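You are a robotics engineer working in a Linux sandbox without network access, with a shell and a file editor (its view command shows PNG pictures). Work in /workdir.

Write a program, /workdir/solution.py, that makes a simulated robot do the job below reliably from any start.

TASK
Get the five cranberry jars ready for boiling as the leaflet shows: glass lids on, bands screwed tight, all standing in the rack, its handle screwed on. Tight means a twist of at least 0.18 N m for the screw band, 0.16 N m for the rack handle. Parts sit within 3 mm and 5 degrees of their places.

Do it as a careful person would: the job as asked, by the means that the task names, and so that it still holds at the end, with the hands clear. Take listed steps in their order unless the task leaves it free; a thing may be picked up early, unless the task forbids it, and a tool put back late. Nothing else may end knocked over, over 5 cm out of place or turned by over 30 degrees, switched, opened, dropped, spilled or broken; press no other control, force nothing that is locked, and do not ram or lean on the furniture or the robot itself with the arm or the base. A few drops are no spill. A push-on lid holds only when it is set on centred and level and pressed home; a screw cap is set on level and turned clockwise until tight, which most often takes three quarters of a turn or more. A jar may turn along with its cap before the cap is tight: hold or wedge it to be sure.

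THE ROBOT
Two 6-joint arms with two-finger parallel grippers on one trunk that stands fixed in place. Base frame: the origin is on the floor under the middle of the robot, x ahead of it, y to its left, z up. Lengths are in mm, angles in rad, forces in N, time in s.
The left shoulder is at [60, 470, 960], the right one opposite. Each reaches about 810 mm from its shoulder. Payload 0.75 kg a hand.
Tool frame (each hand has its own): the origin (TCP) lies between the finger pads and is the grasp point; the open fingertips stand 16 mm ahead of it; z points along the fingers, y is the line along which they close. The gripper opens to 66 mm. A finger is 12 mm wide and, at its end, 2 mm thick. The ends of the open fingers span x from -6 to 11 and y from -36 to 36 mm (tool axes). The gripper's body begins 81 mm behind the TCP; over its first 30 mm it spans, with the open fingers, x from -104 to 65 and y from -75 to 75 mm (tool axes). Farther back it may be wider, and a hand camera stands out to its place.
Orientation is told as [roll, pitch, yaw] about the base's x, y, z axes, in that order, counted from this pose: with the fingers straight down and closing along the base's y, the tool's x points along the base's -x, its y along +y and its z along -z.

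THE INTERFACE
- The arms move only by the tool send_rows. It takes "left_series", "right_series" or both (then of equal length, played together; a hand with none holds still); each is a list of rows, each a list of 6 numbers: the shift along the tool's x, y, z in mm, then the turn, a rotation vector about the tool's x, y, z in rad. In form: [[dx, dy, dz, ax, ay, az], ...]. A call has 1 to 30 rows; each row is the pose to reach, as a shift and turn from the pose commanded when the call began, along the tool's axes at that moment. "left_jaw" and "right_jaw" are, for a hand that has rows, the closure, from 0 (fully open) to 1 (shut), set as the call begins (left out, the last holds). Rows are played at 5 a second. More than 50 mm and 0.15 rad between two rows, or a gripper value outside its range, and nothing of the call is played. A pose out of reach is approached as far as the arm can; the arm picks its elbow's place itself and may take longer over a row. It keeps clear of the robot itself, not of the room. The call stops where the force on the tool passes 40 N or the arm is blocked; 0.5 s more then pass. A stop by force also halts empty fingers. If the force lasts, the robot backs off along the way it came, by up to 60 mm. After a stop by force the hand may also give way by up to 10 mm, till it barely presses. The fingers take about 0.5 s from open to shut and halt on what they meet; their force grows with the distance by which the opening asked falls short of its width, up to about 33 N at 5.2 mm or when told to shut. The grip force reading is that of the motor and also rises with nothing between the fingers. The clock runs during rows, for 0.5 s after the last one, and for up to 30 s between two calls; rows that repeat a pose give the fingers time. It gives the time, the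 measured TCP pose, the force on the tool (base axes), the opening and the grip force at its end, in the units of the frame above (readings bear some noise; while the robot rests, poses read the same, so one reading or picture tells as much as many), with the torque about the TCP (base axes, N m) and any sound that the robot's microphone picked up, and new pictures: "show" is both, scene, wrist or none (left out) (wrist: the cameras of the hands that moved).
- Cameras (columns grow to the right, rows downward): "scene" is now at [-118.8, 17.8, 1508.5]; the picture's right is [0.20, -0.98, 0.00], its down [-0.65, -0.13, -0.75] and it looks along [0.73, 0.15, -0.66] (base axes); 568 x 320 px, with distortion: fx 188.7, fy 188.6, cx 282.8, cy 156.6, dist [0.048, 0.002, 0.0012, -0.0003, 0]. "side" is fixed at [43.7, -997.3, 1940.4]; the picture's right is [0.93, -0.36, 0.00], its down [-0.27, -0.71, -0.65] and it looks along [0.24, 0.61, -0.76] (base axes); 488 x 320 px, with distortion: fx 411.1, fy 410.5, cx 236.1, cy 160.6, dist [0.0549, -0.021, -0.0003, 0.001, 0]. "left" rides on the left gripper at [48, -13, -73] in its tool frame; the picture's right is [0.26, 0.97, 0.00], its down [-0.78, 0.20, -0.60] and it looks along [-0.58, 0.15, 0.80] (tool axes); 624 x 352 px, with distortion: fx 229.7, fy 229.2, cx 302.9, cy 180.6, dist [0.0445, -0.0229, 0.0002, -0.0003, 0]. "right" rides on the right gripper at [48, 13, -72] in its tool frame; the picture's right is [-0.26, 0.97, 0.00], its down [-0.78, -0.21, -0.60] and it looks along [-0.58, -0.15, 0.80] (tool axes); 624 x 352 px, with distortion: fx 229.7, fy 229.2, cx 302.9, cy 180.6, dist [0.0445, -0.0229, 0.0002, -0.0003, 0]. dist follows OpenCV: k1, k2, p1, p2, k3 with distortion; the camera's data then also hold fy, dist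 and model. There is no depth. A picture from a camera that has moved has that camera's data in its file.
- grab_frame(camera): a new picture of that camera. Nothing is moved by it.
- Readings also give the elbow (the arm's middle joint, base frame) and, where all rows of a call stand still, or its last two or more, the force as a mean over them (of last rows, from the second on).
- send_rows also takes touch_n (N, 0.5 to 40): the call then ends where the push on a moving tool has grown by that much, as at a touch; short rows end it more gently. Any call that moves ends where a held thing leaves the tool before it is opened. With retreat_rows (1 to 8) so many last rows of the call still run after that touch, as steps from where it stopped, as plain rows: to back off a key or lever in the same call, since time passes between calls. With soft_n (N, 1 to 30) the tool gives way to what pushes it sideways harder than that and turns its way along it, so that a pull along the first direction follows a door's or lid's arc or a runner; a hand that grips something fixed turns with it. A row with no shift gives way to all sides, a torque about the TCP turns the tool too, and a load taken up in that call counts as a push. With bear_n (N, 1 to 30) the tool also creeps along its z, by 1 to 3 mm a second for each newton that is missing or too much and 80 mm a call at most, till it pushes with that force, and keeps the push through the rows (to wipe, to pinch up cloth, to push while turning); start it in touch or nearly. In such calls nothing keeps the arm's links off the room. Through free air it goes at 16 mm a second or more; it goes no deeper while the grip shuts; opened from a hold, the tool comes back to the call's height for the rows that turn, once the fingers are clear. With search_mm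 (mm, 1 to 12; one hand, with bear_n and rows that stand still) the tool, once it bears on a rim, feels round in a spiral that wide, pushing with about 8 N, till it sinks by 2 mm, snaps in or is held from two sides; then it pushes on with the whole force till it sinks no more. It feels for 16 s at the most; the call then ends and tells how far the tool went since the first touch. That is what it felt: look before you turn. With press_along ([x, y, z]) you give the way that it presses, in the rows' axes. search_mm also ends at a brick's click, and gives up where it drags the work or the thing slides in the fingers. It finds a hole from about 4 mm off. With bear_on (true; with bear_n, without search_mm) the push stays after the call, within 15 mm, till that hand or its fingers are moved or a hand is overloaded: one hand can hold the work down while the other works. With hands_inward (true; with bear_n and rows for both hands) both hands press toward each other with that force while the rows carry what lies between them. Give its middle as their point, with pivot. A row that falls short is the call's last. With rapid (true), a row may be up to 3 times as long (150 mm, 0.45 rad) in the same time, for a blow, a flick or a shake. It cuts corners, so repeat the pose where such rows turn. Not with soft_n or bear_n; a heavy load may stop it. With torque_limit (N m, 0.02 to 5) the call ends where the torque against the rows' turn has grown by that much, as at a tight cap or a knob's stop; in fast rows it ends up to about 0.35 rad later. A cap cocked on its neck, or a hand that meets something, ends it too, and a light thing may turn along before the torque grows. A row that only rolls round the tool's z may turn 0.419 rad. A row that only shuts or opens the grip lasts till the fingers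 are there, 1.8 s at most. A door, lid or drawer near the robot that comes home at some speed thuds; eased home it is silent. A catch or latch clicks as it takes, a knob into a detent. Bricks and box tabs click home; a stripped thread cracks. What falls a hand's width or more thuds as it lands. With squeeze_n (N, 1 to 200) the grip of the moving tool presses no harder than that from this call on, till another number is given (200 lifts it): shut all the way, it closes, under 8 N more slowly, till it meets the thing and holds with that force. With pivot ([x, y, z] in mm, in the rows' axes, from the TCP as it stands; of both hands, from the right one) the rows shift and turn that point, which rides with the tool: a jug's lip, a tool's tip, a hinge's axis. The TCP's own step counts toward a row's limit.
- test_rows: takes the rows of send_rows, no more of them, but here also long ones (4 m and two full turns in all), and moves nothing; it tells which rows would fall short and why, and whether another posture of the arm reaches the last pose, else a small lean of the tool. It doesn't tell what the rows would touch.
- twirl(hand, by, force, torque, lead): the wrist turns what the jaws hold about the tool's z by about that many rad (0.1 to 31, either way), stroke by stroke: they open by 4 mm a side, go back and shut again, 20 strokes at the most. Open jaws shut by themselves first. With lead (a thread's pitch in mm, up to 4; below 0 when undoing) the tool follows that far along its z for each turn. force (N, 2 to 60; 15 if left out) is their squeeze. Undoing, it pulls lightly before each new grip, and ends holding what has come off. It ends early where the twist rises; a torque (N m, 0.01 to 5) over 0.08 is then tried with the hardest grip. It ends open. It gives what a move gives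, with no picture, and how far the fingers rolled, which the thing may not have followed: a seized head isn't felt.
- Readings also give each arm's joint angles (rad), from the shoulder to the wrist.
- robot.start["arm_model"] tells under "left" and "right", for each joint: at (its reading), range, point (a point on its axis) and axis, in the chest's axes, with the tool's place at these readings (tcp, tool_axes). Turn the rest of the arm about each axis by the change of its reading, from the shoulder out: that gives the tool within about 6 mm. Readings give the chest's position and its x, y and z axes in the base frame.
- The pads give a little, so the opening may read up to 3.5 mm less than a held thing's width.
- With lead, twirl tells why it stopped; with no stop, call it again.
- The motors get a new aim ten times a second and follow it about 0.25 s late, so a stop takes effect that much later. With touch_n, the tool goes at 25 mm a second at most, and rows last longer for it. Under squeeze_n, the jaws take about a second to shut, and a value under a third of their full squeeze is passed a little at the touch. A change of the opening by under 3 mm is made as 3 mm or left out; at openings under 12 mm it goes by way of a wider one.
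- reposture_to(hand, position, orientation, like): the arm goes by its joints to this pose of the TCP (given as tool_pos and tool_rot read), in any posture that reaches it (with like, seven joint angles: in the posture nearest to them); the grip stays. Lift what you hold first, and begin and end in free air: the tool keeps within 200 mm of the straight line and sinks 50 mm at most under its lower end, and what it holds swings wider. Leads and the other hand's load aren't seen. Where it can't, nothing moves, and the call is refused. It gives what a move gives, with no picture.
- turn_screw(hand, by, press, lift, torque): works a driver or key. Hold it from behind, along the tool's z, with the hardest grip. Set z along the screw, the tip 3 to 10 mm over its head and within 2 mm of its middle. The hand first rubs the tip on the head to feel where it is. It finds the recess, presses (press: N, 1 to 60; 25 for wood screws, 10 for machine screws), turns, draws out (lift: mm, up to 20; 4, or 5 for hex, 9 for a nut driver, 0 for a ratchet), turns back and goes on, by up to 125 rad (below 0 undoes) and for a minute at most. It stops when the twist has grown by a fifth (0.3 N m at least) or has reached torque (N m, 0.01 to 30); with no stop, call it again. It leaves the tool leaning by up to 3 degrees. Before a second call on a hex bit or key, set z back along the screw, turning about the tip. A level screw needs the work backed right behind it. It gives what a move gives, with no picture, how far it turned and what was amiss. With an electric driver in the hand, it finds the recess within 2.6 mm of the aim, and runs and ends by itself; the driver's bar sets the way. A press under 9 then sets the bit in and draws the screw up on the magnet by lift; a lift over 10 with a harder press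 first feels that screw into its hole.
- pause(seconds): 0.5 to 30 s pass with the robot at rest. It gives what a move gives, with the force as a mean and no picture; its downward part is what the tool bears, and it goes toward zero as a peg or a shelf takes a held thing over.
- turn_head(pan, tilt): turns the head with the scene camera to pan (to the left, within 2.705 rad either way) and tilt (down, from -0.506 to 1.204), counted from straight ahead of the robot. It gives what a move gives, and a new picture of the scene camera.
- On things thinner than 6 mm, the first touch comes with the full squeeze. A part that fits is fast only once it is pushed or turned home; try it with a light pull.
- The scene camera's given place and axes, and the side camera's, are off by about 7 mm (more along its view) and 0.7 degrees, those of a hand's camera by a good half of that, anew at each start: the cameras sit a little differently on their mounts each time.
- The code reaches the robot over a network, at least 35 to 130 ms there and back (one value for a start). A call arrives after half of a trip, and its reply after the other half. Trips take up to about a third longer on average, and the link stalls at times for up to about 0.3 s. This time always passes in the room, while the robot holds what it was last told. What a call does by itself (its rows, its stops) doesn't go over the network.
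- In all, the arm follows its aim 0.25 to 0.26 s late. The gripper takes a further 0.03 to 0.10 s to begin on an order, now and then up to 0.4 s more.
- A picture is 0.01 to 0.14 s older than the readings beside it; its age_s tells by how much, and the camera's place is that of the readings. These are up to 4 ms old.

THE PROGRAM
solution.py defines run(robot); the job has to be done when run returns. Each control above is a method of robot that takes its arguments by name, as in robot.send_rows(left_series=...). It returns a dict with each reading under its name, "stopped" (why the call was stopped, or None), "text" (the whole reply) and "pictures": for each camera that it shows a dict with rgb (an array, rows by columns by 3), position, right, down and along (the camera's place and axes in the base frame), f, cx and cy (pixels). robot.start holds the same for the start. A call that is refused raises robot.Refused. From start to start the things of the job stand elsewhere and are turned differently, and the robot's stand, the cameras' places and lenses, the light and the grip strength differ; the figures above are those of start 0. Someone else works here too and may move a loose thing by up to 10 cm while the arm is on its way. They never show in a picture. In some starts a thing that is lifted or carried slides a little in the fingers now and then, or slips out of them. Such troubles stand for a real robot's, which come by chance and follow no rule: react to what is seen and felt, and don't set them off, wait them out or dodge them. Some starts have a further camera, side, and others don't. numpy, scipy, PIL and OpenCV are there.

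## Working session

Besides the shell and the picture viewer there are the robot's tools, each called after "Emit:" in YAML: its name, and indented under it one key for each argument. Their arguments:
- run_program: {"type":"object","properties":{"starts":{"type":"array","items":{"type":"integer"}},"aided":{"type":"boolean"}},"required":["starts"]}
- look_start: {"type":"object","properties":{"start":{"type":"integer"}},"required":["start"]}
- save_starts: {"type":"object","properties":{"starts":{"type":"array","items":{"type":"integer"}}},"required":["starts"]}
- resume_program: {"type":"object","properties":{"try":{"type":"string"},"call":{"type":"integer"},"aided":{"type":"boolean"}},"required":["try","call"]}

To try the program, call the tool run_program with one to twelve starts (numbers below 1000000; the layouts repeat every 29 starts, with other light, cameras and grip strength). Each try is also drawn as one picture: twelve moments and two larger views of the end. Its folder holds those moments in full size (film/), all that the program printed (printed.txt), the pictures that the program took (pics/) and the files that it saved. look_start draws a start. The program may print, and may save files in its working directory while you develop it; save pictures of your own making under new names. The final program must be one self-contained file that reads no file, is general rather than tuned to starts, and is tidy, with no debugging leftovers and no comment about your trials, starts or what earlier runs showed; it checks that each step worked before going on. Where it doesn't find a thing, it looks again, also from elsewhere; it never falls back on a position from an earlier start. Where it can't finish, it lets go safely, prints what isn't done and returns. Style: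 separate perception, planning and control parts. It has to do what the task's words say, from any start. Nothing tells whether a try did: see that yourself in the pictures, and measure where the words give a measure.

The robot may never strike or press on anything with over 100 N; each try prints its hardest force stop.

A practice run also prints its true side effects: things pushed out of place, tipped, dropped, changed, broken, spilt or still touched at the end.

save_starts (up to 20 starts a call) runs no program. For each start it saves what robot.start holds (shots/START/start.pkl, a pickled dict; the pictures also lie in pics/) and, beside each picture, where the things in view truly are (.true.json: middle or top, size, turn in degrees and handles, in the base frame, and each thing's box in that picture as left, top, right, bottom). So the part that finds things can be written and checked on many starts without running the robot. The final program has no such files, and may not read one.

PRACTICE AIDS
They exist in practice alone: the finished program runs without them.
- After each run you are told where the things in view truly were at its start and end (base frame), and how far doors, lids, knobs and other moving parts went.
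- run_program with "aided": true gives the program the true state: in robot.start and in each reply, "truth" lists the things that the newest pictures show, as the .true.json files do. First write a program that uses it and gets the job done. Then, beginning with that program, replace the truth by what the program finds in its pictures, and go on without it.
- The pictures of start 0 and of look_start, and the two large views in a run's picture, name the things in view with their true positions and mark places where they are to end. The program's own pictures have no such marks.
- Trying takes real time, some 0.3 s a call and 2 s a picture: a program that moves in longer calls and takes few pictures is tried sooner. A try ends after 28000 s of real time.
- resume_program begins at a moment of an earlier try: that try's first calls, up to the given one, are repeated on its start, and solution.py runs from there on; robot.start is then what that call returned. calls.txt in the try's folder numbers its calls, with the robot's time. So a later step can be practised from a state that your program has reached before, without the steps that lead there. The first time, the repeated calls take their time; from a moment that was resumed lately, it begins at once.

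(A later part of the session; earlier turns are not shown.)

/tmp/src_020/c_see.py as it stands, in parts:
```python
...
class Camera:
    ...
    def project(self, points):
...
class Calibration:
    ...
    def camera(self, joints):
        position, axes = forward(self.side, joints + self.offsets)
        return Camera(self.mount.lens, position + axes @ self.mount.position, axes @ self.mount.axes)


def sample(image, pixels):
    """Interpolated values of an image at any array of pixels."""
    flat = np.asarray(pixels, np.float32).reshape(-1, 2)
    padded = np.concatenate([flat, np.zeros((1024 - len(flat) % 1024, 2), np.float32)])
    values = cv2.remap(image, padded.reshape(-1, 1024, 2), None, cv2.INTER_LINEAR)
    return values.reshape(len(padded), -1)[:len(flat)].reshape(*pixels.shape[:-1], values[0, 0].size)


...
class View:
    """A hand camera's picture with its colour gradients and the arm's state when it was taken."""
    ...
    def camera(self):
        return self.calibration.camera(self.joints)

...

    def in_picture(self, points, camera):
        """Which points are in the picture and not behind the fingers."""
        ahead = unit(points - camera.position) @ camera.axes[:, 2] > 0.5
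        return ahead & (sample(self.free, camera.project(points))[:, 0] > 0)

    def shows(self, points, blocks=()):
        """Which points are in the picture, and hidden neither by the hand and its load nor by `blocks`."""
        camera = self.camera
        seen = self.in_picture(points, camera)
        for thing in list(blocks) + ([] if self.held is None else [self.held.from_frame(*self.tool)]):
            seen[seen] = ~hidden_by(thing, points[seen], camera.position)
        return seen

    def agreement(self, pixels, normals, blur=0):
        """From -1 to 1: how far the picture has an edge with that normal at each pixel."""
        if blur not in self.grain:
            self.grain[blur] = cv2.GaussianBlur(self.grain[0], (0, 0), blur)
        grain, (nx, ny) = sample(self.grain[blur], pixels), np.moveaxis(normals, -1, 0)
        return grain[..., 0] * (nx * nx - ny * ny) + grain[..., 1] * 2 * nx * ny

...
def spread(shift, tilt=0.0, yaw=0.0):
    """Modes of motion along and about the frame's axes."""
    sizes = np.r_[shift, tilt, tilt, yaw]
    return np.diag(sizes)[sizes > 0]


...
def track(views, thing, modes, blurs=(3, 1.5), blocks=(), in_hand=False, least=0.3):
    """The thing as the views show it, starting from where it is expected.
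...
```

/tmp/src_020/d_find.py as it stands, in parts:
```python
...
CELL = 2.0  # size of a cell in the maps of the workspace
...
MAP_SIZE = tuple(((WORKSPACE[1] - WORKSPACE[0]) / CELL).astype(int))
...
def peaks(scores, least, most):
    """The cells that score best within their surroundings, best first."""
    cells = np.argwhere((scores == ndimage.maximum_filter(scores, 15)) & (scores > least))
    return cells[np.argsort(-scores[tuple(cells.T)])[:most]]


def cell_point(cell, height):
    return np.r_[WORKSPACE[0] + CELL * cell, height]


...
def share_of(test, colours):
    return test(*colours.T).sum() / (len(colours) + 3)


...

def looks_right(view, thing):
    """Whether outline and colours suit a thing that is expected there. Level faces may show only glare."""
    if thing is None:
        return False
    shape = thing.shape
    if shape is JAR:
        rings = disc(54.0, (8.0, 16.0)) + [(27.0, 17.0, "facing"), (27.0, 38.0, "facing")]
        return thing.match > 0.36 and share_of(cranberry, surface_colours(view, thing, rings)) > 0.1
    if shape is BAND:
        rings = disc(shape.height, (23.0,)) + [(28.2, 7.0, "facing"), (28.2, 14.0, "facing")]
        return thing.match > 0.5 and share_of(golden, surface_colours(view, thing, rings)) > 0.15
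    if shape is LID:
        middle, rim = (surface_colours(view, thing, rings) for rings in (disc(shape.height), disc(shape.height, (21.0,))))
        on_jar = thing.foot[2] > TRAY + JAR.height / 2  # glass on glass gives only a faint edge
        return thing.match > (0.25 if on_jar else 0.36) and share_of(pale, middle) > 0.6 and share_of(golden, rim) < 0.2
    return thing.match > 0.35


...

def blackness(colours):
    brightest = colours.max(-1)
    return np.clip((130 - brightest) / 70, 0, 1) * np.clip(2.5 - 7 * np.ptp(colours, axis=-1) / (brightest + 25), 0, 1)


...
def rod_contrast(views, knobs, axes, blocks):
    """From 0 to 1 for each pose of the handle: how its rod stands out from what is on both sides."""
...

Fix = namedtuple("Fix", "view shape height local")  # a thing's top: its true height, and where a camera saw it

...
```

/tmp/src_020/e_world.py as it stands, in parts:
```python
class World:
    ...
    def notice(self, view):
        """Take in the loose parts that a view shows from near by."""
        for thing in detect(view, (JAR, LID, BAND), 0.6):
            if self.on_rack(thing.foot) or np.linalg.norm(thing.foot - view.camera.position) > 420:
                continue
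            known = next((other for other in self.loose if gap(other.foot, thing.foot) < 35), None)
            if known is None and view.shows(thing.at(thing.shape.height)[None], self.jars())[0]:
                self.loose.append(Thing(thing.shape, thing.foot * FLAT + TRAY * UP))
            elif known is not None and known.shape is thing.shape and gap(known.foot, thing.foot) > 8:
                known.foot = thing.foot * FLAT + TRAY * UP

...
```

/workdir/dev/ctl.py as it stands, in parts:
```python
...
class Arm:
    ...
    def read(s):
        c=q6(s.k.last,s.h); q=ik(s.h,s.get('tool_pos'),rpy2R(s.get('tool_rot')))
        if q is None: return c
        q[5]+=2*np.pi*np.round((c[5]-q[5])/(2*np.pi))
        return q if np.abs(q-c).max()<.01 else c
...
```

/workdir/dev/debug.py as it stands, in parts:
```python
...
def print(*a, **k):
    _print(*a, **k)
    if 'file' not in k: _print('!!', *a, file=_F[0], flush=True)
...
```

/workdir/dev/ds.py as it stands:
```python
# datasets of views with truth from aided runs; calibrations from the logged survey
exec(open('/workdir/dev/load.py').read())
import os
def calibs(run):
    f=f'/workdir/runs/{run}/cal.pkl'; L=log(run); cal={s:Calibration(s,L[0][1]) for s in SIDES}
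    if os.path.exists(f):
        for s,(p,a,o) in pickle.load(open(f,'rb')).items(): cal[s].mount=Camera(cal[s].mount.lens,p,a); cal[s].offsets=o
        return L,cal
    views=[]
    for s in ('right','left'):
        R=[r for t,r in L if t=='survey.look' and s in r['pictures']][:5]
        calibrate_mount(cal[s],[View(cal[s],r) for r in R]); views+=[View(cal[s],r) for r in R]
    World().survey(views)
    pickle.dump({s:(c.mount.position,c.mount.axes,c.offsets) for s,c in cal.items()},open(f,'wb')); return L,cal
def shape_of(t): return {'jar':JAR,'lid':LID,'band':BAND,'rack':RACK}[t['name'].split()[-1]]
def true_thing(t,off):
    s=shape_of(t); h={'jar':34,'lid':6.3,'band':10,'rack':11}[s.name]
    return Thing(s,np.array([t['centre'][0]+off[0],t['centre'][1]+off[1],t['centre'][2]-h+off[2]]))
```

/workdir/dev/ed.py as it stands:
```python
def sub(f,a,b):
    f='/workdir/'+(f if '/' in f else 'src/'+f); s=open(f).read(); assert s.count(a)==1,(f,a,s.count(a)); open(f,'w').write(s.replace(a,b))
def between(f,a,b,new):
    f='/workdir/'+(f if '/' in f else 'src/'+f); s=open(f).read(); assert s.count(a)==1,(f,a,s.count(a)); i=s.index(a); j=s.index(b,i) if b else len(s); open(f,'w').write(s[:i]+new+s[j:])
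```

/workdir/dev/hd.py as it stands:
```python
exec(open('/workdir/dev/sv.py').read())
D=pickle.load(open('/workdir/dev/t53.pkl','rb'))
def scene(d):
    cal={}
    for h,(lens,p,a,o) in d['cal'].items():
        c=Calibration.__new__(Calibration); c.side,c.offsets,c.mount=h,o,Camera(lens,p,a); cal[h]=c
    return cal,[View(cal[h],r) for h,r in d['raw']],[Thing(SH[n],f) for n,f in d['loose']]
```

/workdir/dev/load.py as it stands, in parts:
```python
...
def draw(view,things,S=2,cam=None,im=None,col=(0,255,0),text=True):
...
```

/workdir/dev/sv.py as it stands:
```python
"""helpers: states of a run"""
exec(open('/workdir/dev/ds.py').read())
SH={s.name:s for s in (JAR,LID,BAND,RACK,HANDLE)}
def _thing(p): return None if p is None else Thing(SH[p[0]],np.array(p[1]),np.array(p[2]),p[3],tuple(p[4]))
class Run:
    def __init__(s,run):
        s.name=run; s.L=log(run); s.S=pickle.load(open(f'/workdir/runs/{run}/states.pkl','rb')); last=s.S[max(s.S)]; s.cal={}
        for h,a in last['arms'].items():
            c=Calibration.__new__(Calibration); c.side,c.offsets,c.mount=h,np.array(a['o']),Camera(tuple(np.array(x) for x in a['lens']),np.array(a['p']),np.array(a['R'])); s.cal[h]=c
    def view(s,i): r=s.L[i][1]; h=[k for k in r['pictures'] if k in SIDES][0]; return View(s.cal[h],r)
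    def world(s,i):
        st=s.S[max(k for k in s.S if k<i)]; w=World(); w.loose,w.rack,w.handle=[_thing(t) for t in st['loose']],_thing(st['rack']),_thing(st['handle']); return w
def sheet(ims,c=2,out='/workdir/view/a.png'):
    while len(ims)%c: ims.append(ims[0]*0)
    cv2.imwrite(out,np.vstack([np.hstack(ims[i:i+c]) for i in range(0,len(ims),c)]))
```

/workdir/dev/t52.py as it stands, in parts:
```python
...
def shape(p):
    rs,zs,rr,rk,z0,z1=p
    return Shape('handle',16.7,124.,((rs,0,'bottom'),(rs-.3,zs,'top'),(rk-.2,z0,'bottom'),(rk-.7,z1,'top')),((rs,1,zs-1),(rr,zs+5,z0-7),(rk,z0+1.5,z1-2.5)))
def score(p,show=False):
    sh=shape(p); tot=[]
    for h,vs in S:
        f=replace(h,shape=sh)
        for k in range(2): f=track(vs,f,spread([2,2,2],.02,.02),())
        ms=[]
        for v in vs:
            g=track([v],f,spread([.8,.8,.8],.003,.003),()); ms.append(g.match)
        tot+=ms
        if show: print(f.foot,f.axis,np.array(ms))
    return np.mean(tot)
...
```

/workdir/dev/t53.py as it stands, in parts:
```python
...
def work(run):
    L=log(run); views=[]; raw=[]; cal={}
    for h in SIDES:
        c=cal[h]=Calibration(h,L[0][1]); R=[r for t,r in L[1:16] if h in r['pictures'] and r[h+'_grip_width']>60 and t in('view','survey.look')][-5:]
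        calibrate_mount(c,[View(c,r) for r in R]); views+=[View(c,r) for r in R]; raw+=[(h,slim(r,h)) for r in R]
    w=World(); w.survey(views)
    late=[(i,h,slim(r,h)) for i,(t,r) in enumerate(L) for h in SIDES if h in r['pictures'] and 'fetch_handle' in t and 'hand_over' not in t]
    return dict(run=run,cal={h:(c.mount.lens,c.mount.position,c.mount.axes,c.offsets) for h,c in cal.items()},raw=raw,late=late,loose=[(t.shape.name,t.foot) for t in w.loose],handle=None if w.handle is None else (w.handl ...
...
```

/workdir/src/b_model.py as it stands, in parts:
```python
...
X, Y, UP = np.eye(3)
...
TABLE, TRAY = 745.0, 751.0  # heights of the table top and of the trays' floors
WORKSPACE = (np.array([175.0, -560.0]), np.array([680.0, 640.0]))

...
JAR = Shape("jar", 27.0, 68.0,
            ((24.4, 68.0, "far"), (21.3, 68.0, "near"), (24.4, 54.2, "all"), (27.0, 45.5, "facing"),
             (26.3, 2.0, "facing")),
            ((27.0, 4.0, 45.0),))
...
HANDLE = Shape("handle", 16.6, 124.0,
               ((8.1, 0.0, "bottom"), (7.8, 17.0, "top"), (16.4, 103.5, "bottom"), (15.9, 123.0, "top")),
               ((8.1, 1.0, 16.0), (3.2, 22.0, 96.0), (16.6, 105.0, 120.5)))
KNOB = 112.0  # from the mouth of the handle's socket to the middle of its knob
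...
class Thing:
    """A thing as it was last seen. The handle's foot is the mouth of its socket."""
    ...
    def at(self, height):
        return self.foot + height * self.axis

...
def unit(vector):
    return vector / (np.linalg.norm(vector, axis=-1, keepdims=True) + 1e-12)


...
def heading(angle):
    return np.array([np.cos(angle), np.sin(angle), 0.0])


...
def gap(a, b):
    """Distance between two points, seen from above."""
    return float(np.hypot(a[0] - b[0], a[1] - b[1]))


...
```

View /workdir/view/a.png

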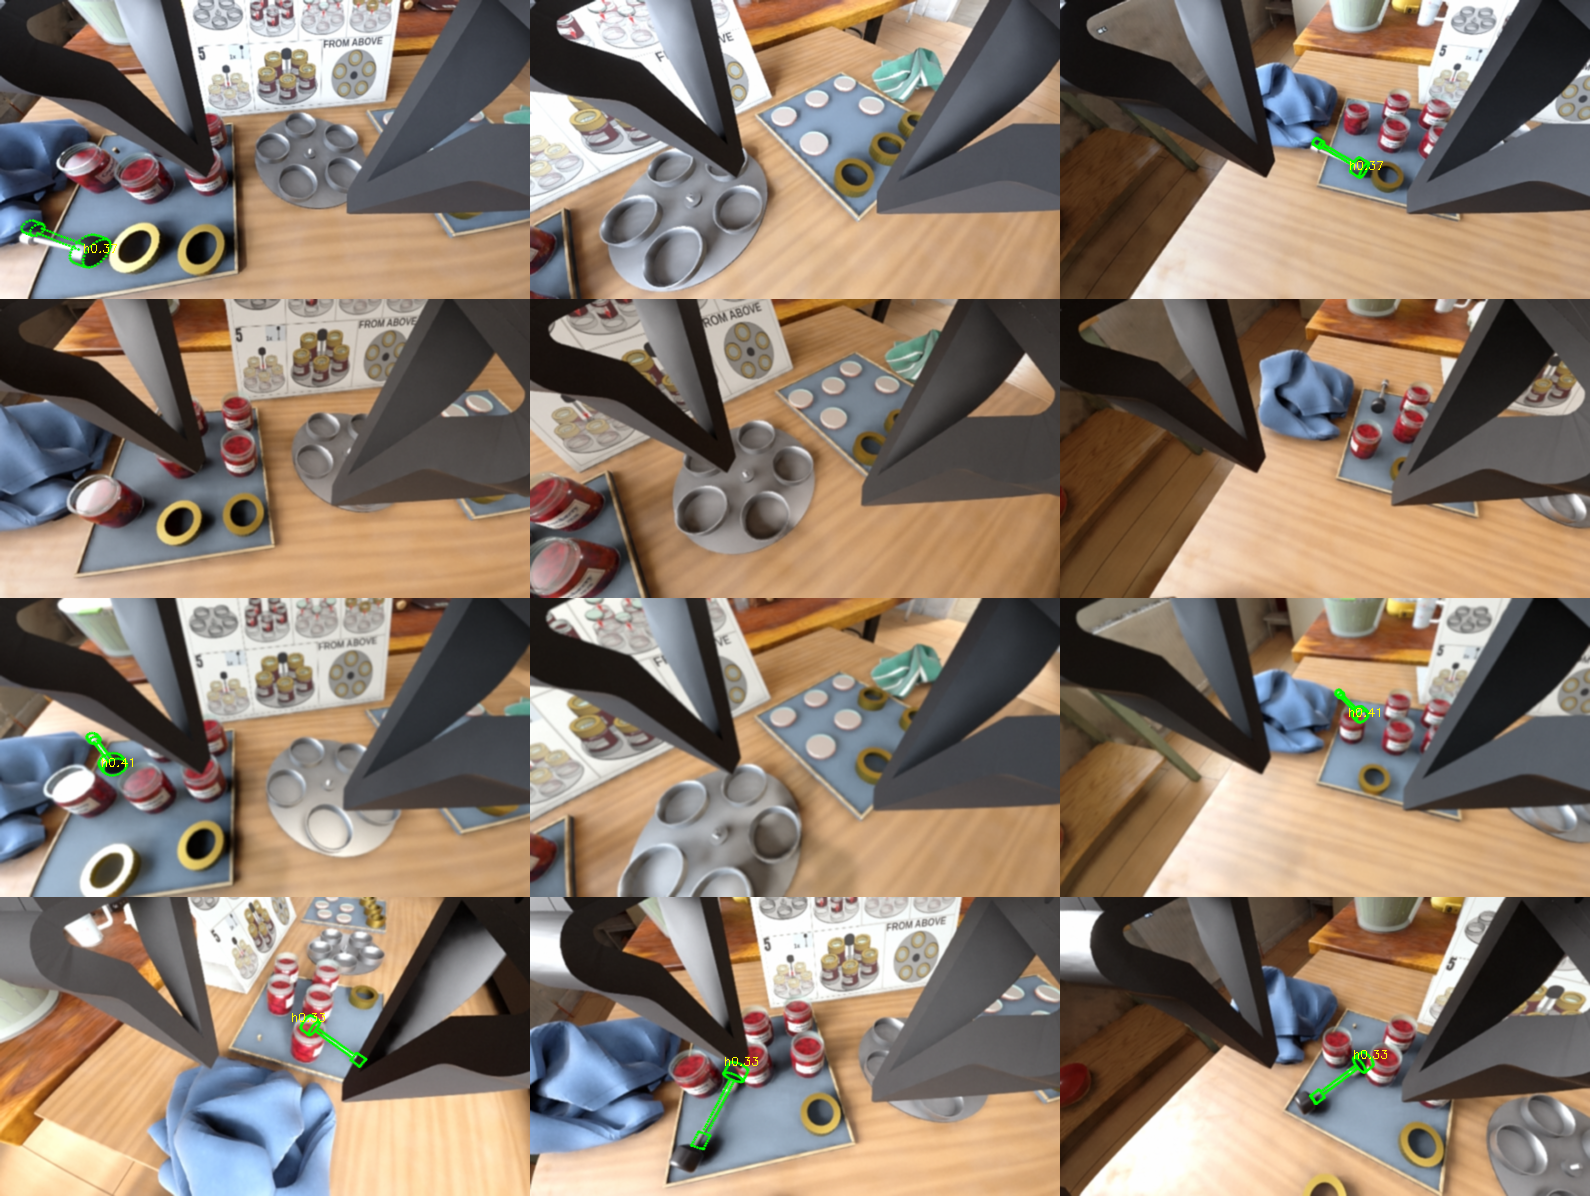

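```bash
cd /workdir && sed -i "s/and t in('view','survey.look')\]\[-5:\]/and t in('view','survey.look')][-6:]/" dev/t53.py && timeout 300 python3 dev/t53.py >/dev/null && cat > dev/t55.py <<'EOF'
exec(open('/workdir/dev/hd.py').read())
from multiprocessing import Pool
TRUE={'015_start52':([528.5,420.4,764],[-.91,.42,.05]),'015_start53':([500,500,764],[-.72,-.69,.03]),'015_start54':([495,531,763],[-.37,-.93,.05]),'015_start55':([690,455,763],[-.85,-.55,.05]),'015_start56':([626.7,458,751],[0,0,1]),
'015_start57':([695,519,758],[-.77,-.63,.1]),'015_start58':([647.5,545.5,758],[-.33,-.94,.08]),'015_start60':([627,408.7,751],[0,0,1]),'019_start2':([628.7,408,751],[0,0,1]),'020_start1':([578.7,537.3,766],[.09,-1,.03]),
'020_start12':([635,555,766],[-.59,-.81,.03]),'020_start22':([520,314.5,760],[-.9,.44,.07]),'020_start3':([645.8,479,764],[-1,-.03,.04])}
def near(view,points): return np.linalg.norm(points-view.camera.position,axis=1)<NEAR
NEAR=450
def black_spots(views, height, blocks):
    cells = np.indices(MAP_SIZE)[:, ::2, ::2]
    points = np.c_[WORKSPACE[0] + CELL * cells.reshape(2, -1).T, np.full(cells[0].size, height)]
    black, count = np.zeros(len(points)), np.full(len(points), 0.7)
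    for view in views:
        seen = view.shows(points, blocks) & near(view,points)
        black[seen] += blackness(sample(view.colour, view.camera.project(points[seen])))
        count += seen
    scores = ndimage.gaussian_filter((black / count).reshape(cells[0].shape), 3.5 / CELL)
    return [cell_point(2 * cell, height) for cell in peaks(scores, 0.15, 6)]
def knob_dark(views,fit,blocks):
    pts=np.array([fit.at(z)+r*np.array(d) for z in (108,113,118) for d in (X,-X,Y,-Y,UP,-UP) for r in (4,8)]); o=[]
    for v in views:
        s=v.shows(pts,blocks); o.append(blackness(sample(v.colour,v.camera.project(pts[s]))))
    o=np.concatenate(o); return o.sum()/(len(o)+3)
def cands(views,others):
    lying = [unit(heading(angle) + 0.06 * UP) for angle in np.arange(0, 2 * np.pi, 0.05)]
    shifts, fits = np.linspace(-12, 12, 9), []
    for height, poses in ((TRAY + KNOB, [(x * X + y * Y, UP) for x in shifts/2 for y in shifts/2]),
                          (TRAY + HANDLE.radius, [(step * np.cross(axis, UP), axis) for axis in lying for step in shifts])):
        steps, axes = np.array(poses).transpose(1, 0, 2)
        for spot in black_spots(views, height, others):
            vs=[v for v in views if near(v,spot[None])[0]]
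            contrast = rod_contrast(vs, spot + steps, axes, others)
            best = (contrast-.0005*(steps**2).sum(1)).argmax()
            guess = Thing(HANDLE, spot + steps[best] - KNOB * axes[best], axes[best])
            fit = track(vs, guess, spread([4, 4, 2], 0.03, 0.03), blocks=others, least=0.5)
            if fit is not None: fits.append((fit,float(contrast[best]),knob_dark(vs,fit,others),float(rod_contrast(vs,fit.at(KNOB)[None],fit.axis[None],others)[0])))
    return fits
def work(d):
    cal,V,loose=scene(d); p,a=TRUE[d['run']]; T=Thing(HANDLE,np.array(p,float),unit(np.array(a,float))); out=[]
    sets=[('survey',V,loose)]; late=[(i,View(cal[h],r)) for i,h,r in d['late']][:34]
    sets+=[(i,[v],[]) for i,v in late]+[((late[k][0],late[k+1][0]),[late[k][1],late[k+1][1]],[]) for k in range(0,len(late)-1) if late[k][0] in (417,440,421,514,373,425)]
    for name,vs,others in sets:
        F=cands(vs,others); lab=[gap(f[0].foot,T.foot)<15 and gap(f[0].at(KNOB),T.at(KNOB))<12 for f in F]
        fm=lambda f:'m%.2f c%.2f/%.2f d%.2f'%(f[0].match,f[1],f[3],f[2])
        tr=[f for f,l in zip(F,lab) if l]; fa=sorted([f for f,l in zip(F,lab) if not l],key=lambda f:-f[0].match)[:2]
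        out.append('%s %s TRUE %s | %s'%(d['run'],name,fm(max(tr,key=lambda f:f[0].match)) if tr else '-',' ; '.join(fm(f)+' %s%s'%(f[0].at(KNOB)[:2].round(),'S' if f[0].axis[2]>.7 else '') for f in fa if f[0].match>.25)))
    return out
with Pool(2) as p: print('\n'.join(sum(p.map(work,D),[])))
EOF
time timeout 550 python3 dev/t55.py
```

```text
015_start52 survey TRUE m0.55 c0.69/0.72 d0.78 | 
015_start53 survey TRUE m0.56 c0.69/0.77 d0.67 | m0.42 c0.52/0.04 d0.92 [ 629. -521.]
015_start54 survey TRUE m0.55 c0.58/0.70 d0.65 | 
015_start55 survey TRUE - | m0.57 c0.53/0.48 d0.67 [598. 397.]
015_start56 survey TRUE m0.64 c0.53/0.53 d0.86 | m0.25 c0.51/0.41 d0.38 [673. 118.]
015_start57 survey TRUE m0.47 c0.59/0.65 d0.60 | m0.26 c0.55/0.02 d0.92 [ 554. -528.] ; m0.26 c0.59/0.00 d0.07 [ 613. -507.]
015_start58 survey TRUE m0.51 c0.47/0.50 d0.80 | 
015_start60 survey TRUE m0.71 c0.68/0.68 d0.90 | 
019_start2 survey TRUE m0.61 c0.45/0.43 d0.89 | 
019_start2 373 TRUE m0.57 c0.00/0.00 d0.81 | 
019_start2 374 TRUE m0.56 c0.00/0.00 d0.82 | 
019_start2 375 TRUE m0.53 c0.33/0.29 d0.72 | 
019_start2 376 TRUE m0.45 c0.00/0.00 d0.92 | 
019_start2 (373, 374) TRUE m0.53 c0.00/0.00 d0.85 | 
020_start1 survey TRUE m0.48 c0.73/0.74 d0.73 | 
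020_start1 421 TRUE m0.42 c0.59/0.60 d0.46 | 
020_start1 422 TRUE m0.48 c0.58/0.60 d0.51 | 
020_start1 423 TRUE - | 
020_start1 (421, 422) TRUE m0.47 c0.74/0.75 d0.50 | 
020_start12 survey TRUE - | 
020_start12 514 TRUE m0.55 c0.60/0.60 d0.65 | m0.29 c0.60/0.45 d0.53 [621. 552.]
020_start12 515 TRUE m0.59 c0.60/0.60 d0.74 | 
020_start12 517 TRUE m0.55 c0.52/0.55 d0.62 | 
020_start12 (514, 515) TRUE m0.54 c0.75/0.75 d0.71 | m0.30 c0.64/0.70 d0.25 [628. 545.]
020_start22 survey TRUE m0.50 c0.47/0.42 d0.81 | m0.27 c0.54/0.54 d0.90 [535. 309.]
020_start22 417 TRUE m0.66 c0.48/0.18 d0.11 | 
020_start22 418 TRUE m0.47 c0.36/0.38 d0.49 | 
020_start22 419 TRUE - | 
020_start22 420 TRUE - | m0.29 c0.45/0.02 d0.63 [414. 346.] ; m0.27 c0.41/0.00 d0.00 [513. 316.]
020_start22 421 TRUE - | 
020_start22 422 TRUE - | m0.29 c0.50/0.38 d0.08 [520. 296.]
020_start22 423 TRUE m0.27 c0.28/0.00 d0.84 | 
020_start22 424 TRUE - | 
020_start22 425 TRUE - | m0.35 c0.45/0.31 d0.07 [422. 362.]
020_start22 426 TRUE - | 
020_start22 427 TRUE - | 
020_start22 428 TRUE - | m0.29 c0.39/0.05 d0.67 [413. 347.]
020_start22 429 TRUE - | 
020_start22 430 TRUE - | m0.31 c0.50/0.42 d0.03 [521. 298.]
020_start22 431 TRUE m0.50 c0.28/0.00 d0.69 | m0.25 c0.31/0.10 d0.77 [529. 449.]
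020_start22 432 TRUE - | 
020_start22 433 TRUE m0.44 c0.50/0.18 d0.57 | 
020_start22 435 TRUE - | 
020_start22 438 TRUE m0.46 c0.52/0.50 d0.68 | m0.26 c0.52/0.31 d0.85 [255. 638.]
020_start22 440 TRUE m0.53 c0.44/0.10 d0.52 | 
020_start22 441 TRUE - | m0.26 c0.42/0.00 d0.64 [415. 350.]
020_start22 442 TRUE - | 
020_start22 443 TRUE - | m0.27 c0.24/0.01 d0.02 [328. -37.]
020_start22 444 TRUE - | 
020_start22 445 TRUE - | m0.30 c0.43/0.15 d0.65 [410. 333.]
020_start22 446 TRUE m0.53 c0.27/0.00 d0.77 | m0.30 c0.33/0.13 d0.68 [534. 448.]
020_start22 447 TRUE - | 
020_start22 448 TRUE m0.43 c0.52/0.20 d0.36 | 
020_start22 450 TRUE - | 
020_start22 452 TRUE - | 
020_start22 453 TRUE - | 
020_start22 454 TRUE - | m0.25 c0.51/0.00 d0.73 [498. 627.]
020_start22 455 TRUE - | 
020_start22 456 TRUE - | m0.30 c0.46/0.04 d0.67 [414. 347.] ; m0.25 c0.40/0.00 d0.00 [513. 317.]
020_start22 (417, 418) TRUE m0.55 c0.44/0.34 d0.33 | 
020_start22 (421, 422) TRUE - | m0.29 c0.50/0.38 d0.08 [520. 296.]
020_start22 (425, 426) TRUE - | m0.35 c0.45/0.31 d0.07 [422. 362.]
020_start22 (440, 441) TRUE m0.47 c0.37/0.25 d0.57 | 
020_start3 survey TRUE m0.48 c0.80/0.79 d0.87 | 
real	0m16.771s
user	0m27.767s
sys	0m1.350s
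```

```bash
cd /workdir && python3 - <<'EOF'
s=open('dev/t55.py').read()
s=s.replace("'015_start55':([690,455,763],[-.85,-.55,.05])","'015_start55':([690,455,763],[-.85,-.55,.05])")
i=s.index('def cands'); j=s.index('def work')
s=s[:i]+'''def rod_grain(views,knobs,axes,blocks):
    rods = knobs[:, None] - np.linspace(18, 104, 16)[:, None] * axes[:, None]
    total, count = 0.0, 6.0
    for view in views:
        pixels = view.camera.project(rods)
        along = unit(pixels[:, -1:] - pixels[:, :1])
        seen = view.shows(rods.reshape(-1, 3), blocks).reshape(rods.shape[:2])
        total, count = total + (view.agreement(pixels, along[..., ::-1] * [1, -1], BL) * seen).sum(1), count + seen.sum(1)
    return total / count
BL=float(sys.argv[1])
def cands(views,others):
    angles=np.arange(0, 2 * np.pi, 0.05); shifts, fits = np.linspace(-10, 10, 7), []
    guesses=[(Thing(HANDLE,spot-KNOB*UP),0) for spot in black_spots(views,TRAY+KNOB,others)]
    lying = np.array([[(step * heading(angle+np.pi/2), unit(heading(angle) + 0.06 * UP)) for step in shifts] for angle in angles])
    steps,axes=lying.reshape(-1,2,3).transpose(1,0,2)
    for spot in black_spots(views, TRAY + HANDLE.radius, others):
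        vs=[v for v in views if near(v,spot[None])[0]]
        if not vs: continue
        g=rod_grain(vs, spot + steps, axes, others).reshape(len(angles),-1)
        for cell in peaks(g,0.1,3):
            st,ax=lying[tuple(cell)]; guesses.append((Thing(HANDLE, spot + st - KNOB * ax, ax),g[tuple(cell)]))
    for guess,c in guesses:
        vs=[v for v in views if near(v,guess.at(KNOB)[None])[0]]
        fit = track(vs, guess, spread([4, 4, 2], 0.03, 0.03), blocks=others, least=0.5)
        if fit is not None: fits.append((fit,float(c),knob_dark(vs,fit,others),float(rod_grain(vs,fit.at(KNOB)[None],fit.axis[None],others)[0])))
    return fits
'''+s[j:]
open('dev/t56.py','w').write(s)
EOF
time timeout 550 python3 dev/t56.py 2 | sed 's/020_start/s/; s/015_start/s/'
```

```text
s52 survey TRUE m0.55 c0.56/0.51 d0.78 | 
s53 survey TRUE m0.55 c0.59/0.55 d0.67 | m0.42 c0.53/0.37 d0.92 [ 629. -521.] ; m0.42 c0.50/0.37 d0.92 [ 628. -521.]
s54 survey TRUE m0.55 c0.53/0.53 d0.65 | m0.26 c0.29/-0.02 d0.67 [455. 426.]
s55 survey TRUE - | m0.49 c0.47/0.48 d0.68 [597. 397.] ; m0.28 c0.18/-0.19 d0.65 [599. 396.]
s56 survey TRUE m0.64 c0.00/0.34 d0.86 | 
s57 survey TRUE m0.48 c0.46/0.50 d0.60 | m0.42 c0.56/0.35 d0.91 [ 553. -529.] ; m0.42 c0.52/0.32 d0.91 [ 616. -529.]
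s58 survey TRUE m0.50 c0.59/0.57 d0.80 | m0.40 c0.37/0.34 d0.77 [608. 439.]
s60 survey TRUE m0.71 c0.00/0.37 d0.90 | 
019_start2 survey TRUE m0.62 c0.00/0.24 d0.89 | 
019_start2 373 TRUE m0.57 c0.00/-0.13 d0.81 | 
019_start2 374 TRUE m0.56 c0.00/-0.18 d0.82 | m0.25 c0.29/0.20 d0.80 [663. 436.]
019_start2 375 TRUE m0.55 c0.00/0.11 d0.72 | m0.31 c0.55/0.55 d0.62 [646. 454.] ; m0.29 c0.22/0.14 d0.74 [668. 341.]
019_start2 376 TRUE m0.45 c0.00/-0.27 d0.92 | m0.29 c0.46/0.58 d0.92 [666. 399.]
019_start2 (373, 374) TRUE m0.53 c0.00/-0.17 d0.85 | 
s1 survey TRUE m0.47 c0.61/0.62 d0.73 | m0.26 c0.49/0.45 d0.08 [666.  99.]
s1 421 TRUE m0.47 c0.49/0.52 d0.47 | m0.32 c0.48/0.42 d0.57 [583. 529.]
s1 422 TRUE m0.52 c0.53/0.54 d0.51 | 
s1 423 TRUE - | 
s1 (421, 422) TRUE m0.45 c0.62/0.62 d0.50 | 
s12 survey TRUE - | 
s12 514 TRUE m0.53 c0.57/0.58 d0.65 | m0.29 c0.45/0.31 d0.53 [621. 552.] ; m0.27 c0.29/0.07 d0.78 [613. 569.]
s12 515 TRUE m0.54 c0.57/0.58 d0.72 | m0.31 c0.48/0.49 d0.29 [625. 543.]
s12 517 TRUE - | m0.27 c0.45/0.39 d0.73 [557. 450.]
s12 (514, 515) TRUE m0.54 c0.67/0.67 d0.71 | m0.29 c0.58/0.59 d0.17 [631. 552.]
s22 survey TRUE m0.33 c0.38/0.42 d0.93 | m0.30 c0.43/0.42 d0.90 [536. 311.]
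s22 417 TRUE m0.55 c0.38/0.23 d0.15 | 
s22 418 TRUE m0.46 c0.35/0.29 d0.49 | m0.26 c0.39/0.30 d0.02 [511. 317.] ; m0.25 c0.31/0.35 d0.20 [493. 432.]
s22 419 TRUE - | m0.28 c0.51/0.50 d0.15 [564. 409.] ; m0.27 c0.51/0.37 d0.22 [568. 427.]
s22 420 TRUE m0.46 c0.37/0.29 d0.76 | m0.27 c0.32/0.17 d0.34 [603. 416.]
s22 421 TRUE - | 
s22 422 TRUE - | m0.30 c0.38/0.38 d0.73 [412. 343.]
s22 423 TRUE m0.54 c0.31/0.25 d0.75 | 
s22 424 TRUE - | 
s22 425 TRUE m0.64 c0.35/0.24 d0.05 | 
s22 426 TRUE - | 
s22 427 TRUE - | 
s22 428 TRUE - | m0.26 c0.23/0.16 d0.25 [489. 415.] ; m0.25 c0.24/0.19 d0.60 [531. 447.]
s22 429 TRUE - | 
s22 430 TRUE - | 
s22 431 TRUE m0.46 c0.34/0.27 d0.67 | m0.30 c0.25/0.16 d0.73 [530. 446.] ; m0.27 c0.47/0.52 d0.00 [608. 401.]
s22 432 TRUE m0.35 c0.24/0.14 d0.31 | m0.27 c0.34/0.40 d0.34 [405. 363.] ; m0.26 c0.21/0.04 d0.42 [327. 640.]
s22 433 TRUE - | m0.32 c0.33/0.19 d0.67 [417. 355.] ; m0.30 c0.20/0.19 d0.69 [351.   3.]
s22 435 TRUE - | 
s22 438 TRUE m0.53 c0.46/0.44 d0.68 | m0.36 c0.55/0.18 d0.67 [418. 365.]
s22 440 TRUE m0.54 c0.38/0.23 d0.52 | 
s22 441 TRUE m0.43 c0.37/0.29 d0.55 | m0.25 c0.36/0.25 d0.03 [511. 316.]
s22 442 TRUE - | 
s22 443 TRUE m0.45 c0.37/0.27 d0.80 | m0.27 c0.38/0.23 d0.18 [509. 310.]
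s22 444 TRUE - | 
s22 445 TRUE - | 
s22 446 TRUE m0.54 c0.32/0.25 d0.76 | m0.35 c0.25/0.16 d0.73 [530. 444.] ; m0.26 c0.27/0.26 d0.79 [526. 448.]
s22 447 TRUE - | m0.38 c0.25/0.16 d0.20 [422. 363.] ; m0.29 c0.32/0.37 d0.21 [405. 363.]
s22 448 TRUE - | m0.32 c0.35/0.20 d0.50 [417. 355.] ; m0.27 c0.21/0.21 d0.54 [357.   3.]
s22 450 TRUE - | 
s22 452 TRUE - | 
s22 453 TRUE - | 
s22 454 TRUE - | 
s22 455 TRUE - | 
s22 456 TRUE m0.34 c0.36/0.33 d0.75 | m0.28 c0.39/0.22 d0.16 [509. 312.] ; m0.26 c0.42/0.29 d0.58 [530. 449.]
s22 (417, 418) TRUE m0.55 c0.45/0.30 d0.32 | 
s22 (421, 422) TRUE - | m0.30 c0.38/0.38 d0.73 [412. 343.]
s22 (425, 426) TRUE m0.64 c0.35/0.24 d0.05 | 
s22 (440, 441) TRUE m0.48 c0.47/0.31 d0.57 | 
s3 survey TRUE m0.51 c0.62/0.62 d0.86 | 
real	0m18.689s
user	0m31.248s
sys	0m1.598s
```

```bash
cd /workdir && python3 - <<'EOF'
s=open('dev/t56.py').read()
s=s.replace("        if fit is not None: fits.append","        for k in range(2):\n            if fit is not None and fit.match>.22: fit=max((fit,track(vs, fit, spread([4, 4, 2], 0.03, 0.03), blocks=others, least=0.5) or fit),key=lambda f:f.match)\n        if fit is not None: fits.append")
s=s.replace("if f[0].match>.25","if f[0].match>.33")
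open('dev/t56.py','w').write(s)
EOF
time timeout 550 python3 dev/t56.py 2 | sed 's/020_start/s/; s/015_start/s/' | grep -v "TRUE - | $"
cat > dev/t54.py <<'EOF'
exec(open('/workdir/dev/hd.py').read())
ims=[]
for d in D:
    cal,V,loose=scene(d)
    if d['run']=='015_start53': ims+=[draw(v,[Thing(JAR,np.array([629,-521,700.]))],S=.85) for v in V if v.calibration.side=='right'][:3]
    if d['run']=='020_start12': ims+=[draw(V[k],[Thing(HANDLE,np.array([635,555,766.]),unit(np.array([-.59,-.81,.03])))],S=.85) for k in (0,1,4)]
sheet(ims,3)
EOF
python3 dev/t54.py
```

```text
s52 survey TRUE m0.55 c0.56/0.51 d0.78 | 
s53 survey TRUE m0.56 c0.59/0.55 d0.67 | m0.42 c0.50/0.37 d0.92 [ 629. -521.] ; m0.42 c0.53/0.37 d0.92 [ 629. -521.]
s54 survey TRUE m0.55 c0.53/0.53 d0.65 | 
s55 survey TRUE - | m0.51 c0.47/0.48 d0.68 [597. 397.]
s56 survey TRUE m0.64 c0.00/0.34 d0.86 | 
s57 survey TRUE m0.50 c0.46/0.50 d0.60 | m0.42 c0.20/-0.09 d0.60 [613. 449.] ; m0.42 c0.56/0.35 d0.91 [ 553. -529.]
s58 survey TRUE m0.52 c0.59/0.58 d0.78 | m0.40 c0.37/0.34 d0.77 [608. 439.]
s60 survey TRUE m0.71 c0.00/0.37 d0.90 | 
019_start2 survey TRUE m0.62 c0.00/0.24 d0.89 | 
019_start2 373 TRUE m0.58 c0.00/-0.13 d0.81 | 
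019_start2 374 TRUE m0.57 c0.00/-0.18 d0.82 | 
019_start2 375 TRUE m0.56 c0.00/0.11 d0.72 | 
019_start2 376 TRUE m0.45 c0.00/-0.27 d0.92 | m0.36 c0.46/0.13 d0.90 [672. 398.]
019_start2 (373, 374) TRUE m0.53 c0.00/-0.17 d0.85 | 
s1 survey TRUE m0.47 c0.61/0.62 d0.73 | 
s1 421 TRUE m0.47 c0.49/0.52 d0.47 | 
s1 422 TRUE m0.52 c0.53/0.54 d0.51 | 
s1 (421, 422) TRUE m0.45 c0.62/0.62 d0.50 | 
s12 514 TRUE m0.55 c0.57/0.58 d0.65 | 
s12 515 TRUE m0.58 c0.57/0.58 d0.74 | 
s12 517 TRUE - | m0.36 c0.45/0.39 d0.73 [558. 452.]
s12 (514, 515) TRUE m0.54 c0.67/0.67 d0.71 | 
s22 survey TRUE m0.60 c0.38/0.41 d0.74 | 
s22 417 TRUE m0.67 c0.38/0.23 d0.11 | 
s22 418 TRUE m0.46 c0.35/0.29 d0.49 | 
s22 420 TRUE m0.48 c0.37/0.29 d0.76 | 
s22 423 TRUE m0.56 c0.31/0.25 d0.76 | 
s22 425 TRUE m0.65 c0.35/0.25 d0.05 | 
s22 431 TRUE m0.50 c0.34/0.27 d0.68 | 
s22 432 TRUE m0.42 c0.24/0.13 d0.30 | 
s22 433 TRUE m0.68 c0.33/0.35 d0.43 | 
s22 438 TRUE m0.53 c0.46/0.44 d0.68 | m0.36 c0.55/0.18 d0.67 [418. 365.]
s22 440 TRUE m0.59 c0.38/0.23 d0.44 | 
s22 441 TRUE m0.45 c0.37/0.29 d0.55 | 
s22 443 TRUE m0.45 c0.37/0.27 d0.80 | 
s22 446 TRUE m0.56 c0.32/0.25 d0.77 | m0.35 c0.25/0.16 d0.73 [530. 444.]
s22 447 TRUE - | m0.38 c0.25/0.16 d0.20 [422. 363.]
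s22 448 TRUE m0.67 c0.35/0.35 d0.26 | 
s22 456 TRUE m0.36 c0.36/0.32 d0.74 | 
s22 (417, 418) TRUE m0.55 c0.45/0.30 d0.32 | 
s22 (425, 426) TRUE m0.65 c0.35/0.25 d0.05 | 
s22 (440, 441) TRUE m0.48 c0.47/0.31 d0.57 | 
s3 survey TRUE m0.51 c0.62/0.62 d0.86 | 
real	0m20.148s
user	0m33.613s
sys	0m1.675s
```

View /workdir/view/a.png

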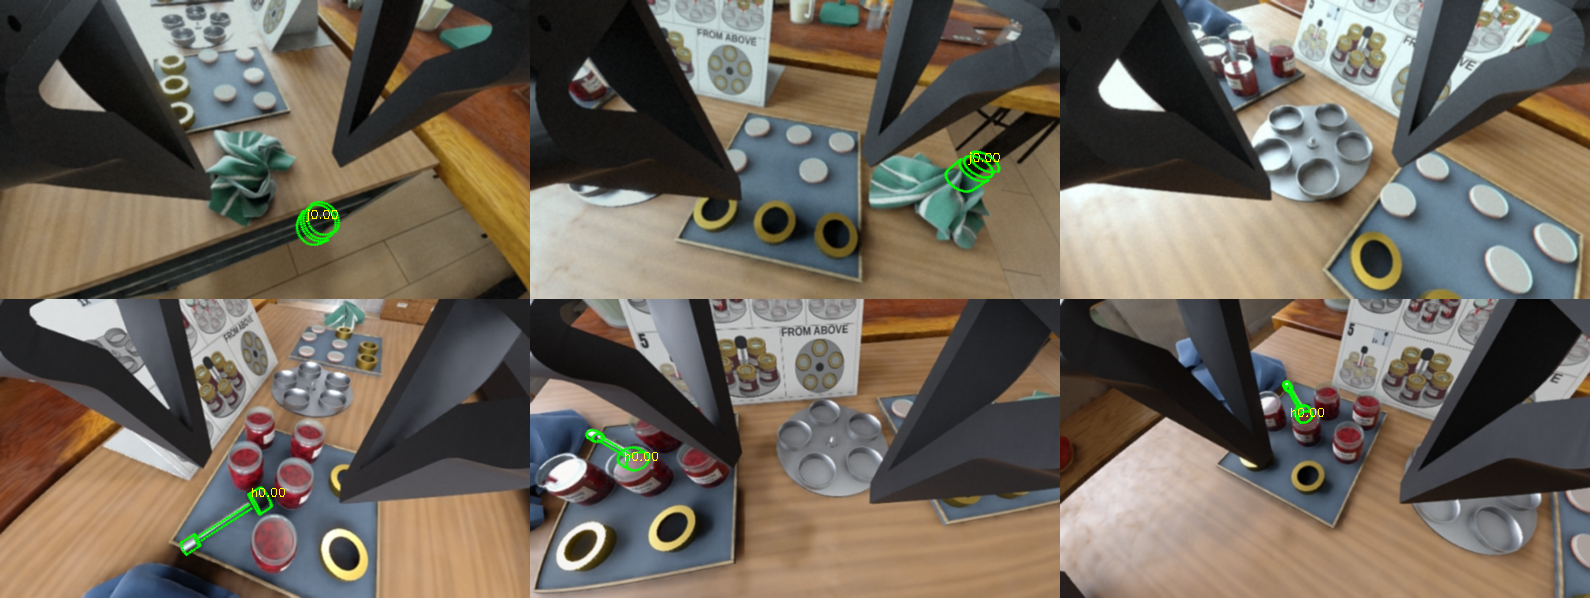

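```bash
cd /workdir && cat > /tmp/e.py <<'EOF'
exec(open('/workdir/dev/ed.py').read())
sub('b_model.py','np.array([175.0, -560.0])','np.array([175.0, -480.0])')
between('d_find.py','def blackness(colours):','Fix = namedtuple','''def black_spots(views, height, blocks):
    """Places at a height that the views show black from near by."""
    cells = np.indices(MAP_SIZE)[:, ::2, ::2]
    points = np.c_[WORKSPACE[0] + CELL * cells.reshape(2, -1).T, np.full(cells[0].size, height)]
    total, count = np.zeros(len(points)), np.full(len(points), 0.7)
    for view in views:
        seen = view.shows(points, blocks) & view.near(points)
        total[seen] += black(*sample(view.colour, view.camera.project(points[seen])).T)
        count += seen
    scores = ndimage.gaussian_filter((total / count).reshape(cells[0].shape), 3.5 / CELL)
    return [cell_point(2 * cell, height) for cell in peaks(scores, 0.15, 7)]


def rod_scores(views, knobs, axes, blocks):
    """For each pose of the handle, how far the pictures' edges run along its rod."""
    rods = knobs[..., None, :] - np.linspace(18, 104, 16)[:, None] * axes[..., None, :]
    total, count = np.zeros(knobs.shape[:-1]), 6.0
    for view in views:
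        pixels = view.camera.project(rods)
        normals = unit(pixels[..., -1:, ::-1] - pixels[..., :1, ::-1]) * [1, -1]
        seen = view.shows(rods.reshape(-1, 3), blocks).reshape(rods.shape[:-1])
        total, count = total + (view.agreement(pixels, normals, 2) * seen).sum(-1), count + seen.sum(-1)
    return total / count


def fit_handle(views, guess, blocks=()):
    """The handle as the views show it near a guess; None if they do not."""
    views = [view for view in views if view.near(guess.at(KNOB))]
    best = replace(guess, match=0.22)
    for _ in range(3):
        fit = track(views, best, spread([4, 4, 2], 0.03, 0.03), blocks=blocks, least=0.5)
        if fit is None or fit.match < best.match:
            break
        best = fit
    knob = best.at(KNOB) + np.vstack([radius * np.eye(3) for radius in (-8, -4, 4, 8)])
    colours = [sample(view.colour, view.camera.project(knob[view.shows(knob, blocks)])) for view in views]
    return best if best.match > 0.39 and share_of(black, np.vstack(colours)) > 0.2 else None


def find_handle(views, others):
    """The handle, standing on its peg or lying: a black knob from which a rod leads to a socket."""
    guesses = [Thing(HANDLE, spot - KNOB * UP) for spot in black_spots(views, TRAY + KNOB, others)]
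    axes = np.array([[unit(heading(angle) + 0.06 * UP)] * 7 for angle in np.arange(0, 2 * np.pi, 0.05)])
    aside = np.cross(axes, UP) * np.linspace(-10, 10, 7)[:, None]
    for spot in black_spots(views, TRAY + HANDLE.radius, others):
        scores = rod_scores([view for view in views if view.near(spot)], spot + aside, axes, others)
        guesses += [Thing(HANDLE, spot + aside[i, j] - KNOB * axes[i, j], axes[i, j]) for i, j in peaks(scores, 0.1, 3)]
    fits = [fit_handle(views, guess, others) for guess in guesses]
    return max((fit for fit in fits if fit is not None), key=lambda fit: fit.match, default=None)


''')
sub('d_find.py','''def looks_right(view, thing):''','''def black(*channels):
    brightest = np.max(channels, axis=0)
    return np.clip((130 - brightest) / 70, 0, 1) * np.clip(2.5 - 7 * np.ptp(channels, axis=0) / (brightest + 25), 0, 1)


def looks_right(view, thing):''')
sub('c_see.py','''    def in_picture(self, points, camera):''','''    def near(self, points):
        """Which points are close enough to be made out well."""
        return np.linalg.norm(points - self.camera.position, axis=-1) < 440

    def in_picture(self, points, camera):''')
sub('e_world.py','np.linalg.norm(thing.foot - view.camera.position) > 420','not view.near(thing.foot)')
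EOF
python3 /tmp/e.py; python3 - <<'EOF'
s=open('/workdir/dev/t55.py').read()
i=s.index('def near'); j=s.index('def work')
s=s[:i]+s[j:]
s=s.replace("'015_start55':([690,455,763],[-.85,-.55,.05])","'015_start55':None")
s=s[:s.index('def work')]+'''def work(d):
    cal,V,loose=scene(d); T=TRUE[d['run']]; T=T and Thing(HANDLE,np.array(T[0],float),unit(np.array(T[1],float))); out=[]
    sets=[('survey',V,loose)]; late=[(i,View(cal[h],r)) for i,h,r in d['late']]
    sets+=[(i,[v],[]) for i,v in late]+[((late[k][0],late[k+1][0]),[late[k][1],late[k+1][1]],[]) for k in range(0,len(late)-1) if late[k][0] in (417,440,421,514,373,425)]
    for name,vs,others in sets:
        t=time.time(); f=find_handle(vs,others); t=time.time()-t
        ok=f is not None and T is not None and gap(f.foot,T.foot)<15 and gap(f.at(KNOB),T.at(KNOB))<12
        g=T and fit_handle(vs,replace(T,foot=T.foot+[6,-6,0]),others)
        out.append('%s:%s%s'%(name,'-' if f is None else ('%.2f'%f.match if ok else 'FALSE%.2f%s%s'%(f.match,f.foot.round(),f.axis)),'' if not g else '(%.2f)'%g.match)+(' %.1fs'%t if name=='survey' else ''))
    return d['run']+' '+'  '.join(out)
with Pool(2) as p: print('\\n'.join(p.map(work,D)))
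'''
open('/workdir/dev/t57.py','w').write(s)
EOF
timeout 500 python3 dev/t57.py
```

```text
015_start52 survey:0.55(0.54) 1.7s
015_start53 survey:0.56(0.56) 1.8s
015_start54 survey:0.55(0.55) 1.9s
015_start55 survey:FALSE0.51[709. 394. 761.][-1.    0.03  0.07] 1.7s
015_start56 survey:0.62(0.62) 1.9s
015_start57 survey:0.51(0.51) 1.8s
015_start58 survey:0.52(0.52) 1.7s
015_start60 survey:0.68(0.68) 2.0s
019_start2 survey:0.62(0.61) 1.7s  373:0.58(0.58)  374:0.57(0.57)  375:0.56(0.56)  376:0.45(0.51)  (373, 374):0.53(0.54)
020_start1 survey:0.47(0.46) 1.5s  421:0.48(0.51)  422:0.52(0.52)  423:0.49(0.51)  (421, 422):0.45(0.44)
020_start12 survey:-(0.47) 1.7s  514:0.55(0.62)  515:0.59(0.61)  517:-(0.72)  (514, 515):0.54(0.55)
020_start22 survey:0.61(0.61) 1.5s  417:-  418:0.47(0.46)  419:-  420:0.47(0.47)  421:-  422:-  423:0.56(0.56)  424:-  425:-  426:-  427:-  428:-(0.44)  429:-  430:-  431:0.50(0.52)  432:0.40(0.59)  433:-  435:-  438:0.53(0.52)  440:0.59(0.59)  441:0.45(0.44)  442:-  443:0.44(0.45)  444:-  445:-  446:0.57(0.56)  447:-  448:-  450:-  452:-  453:-  454:-  455:-  456:-(0.44)  457:-  458:-  459:0.55(0.55)  460:0.42(0.47)  461:-  463:-  464:-  465:-  466:-  467:-  469:-  470:-  471:-  472:-  473:-(0.44)  474:-  475:-  476:0.52(0.54)  477:0.42(0.64)  478:-  480:-  481:-  482:-  484:-  485:-  486:-  487:-  488:0.46(0.46)  489:-  490:-  492:0.50(0.49)  (417, 418):0.55(0.55)  (421, 422):-  (425, 426):-  (440, 441):0.48(0.48)
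020_start3 survey:0.52(0.51) 1.8s
```

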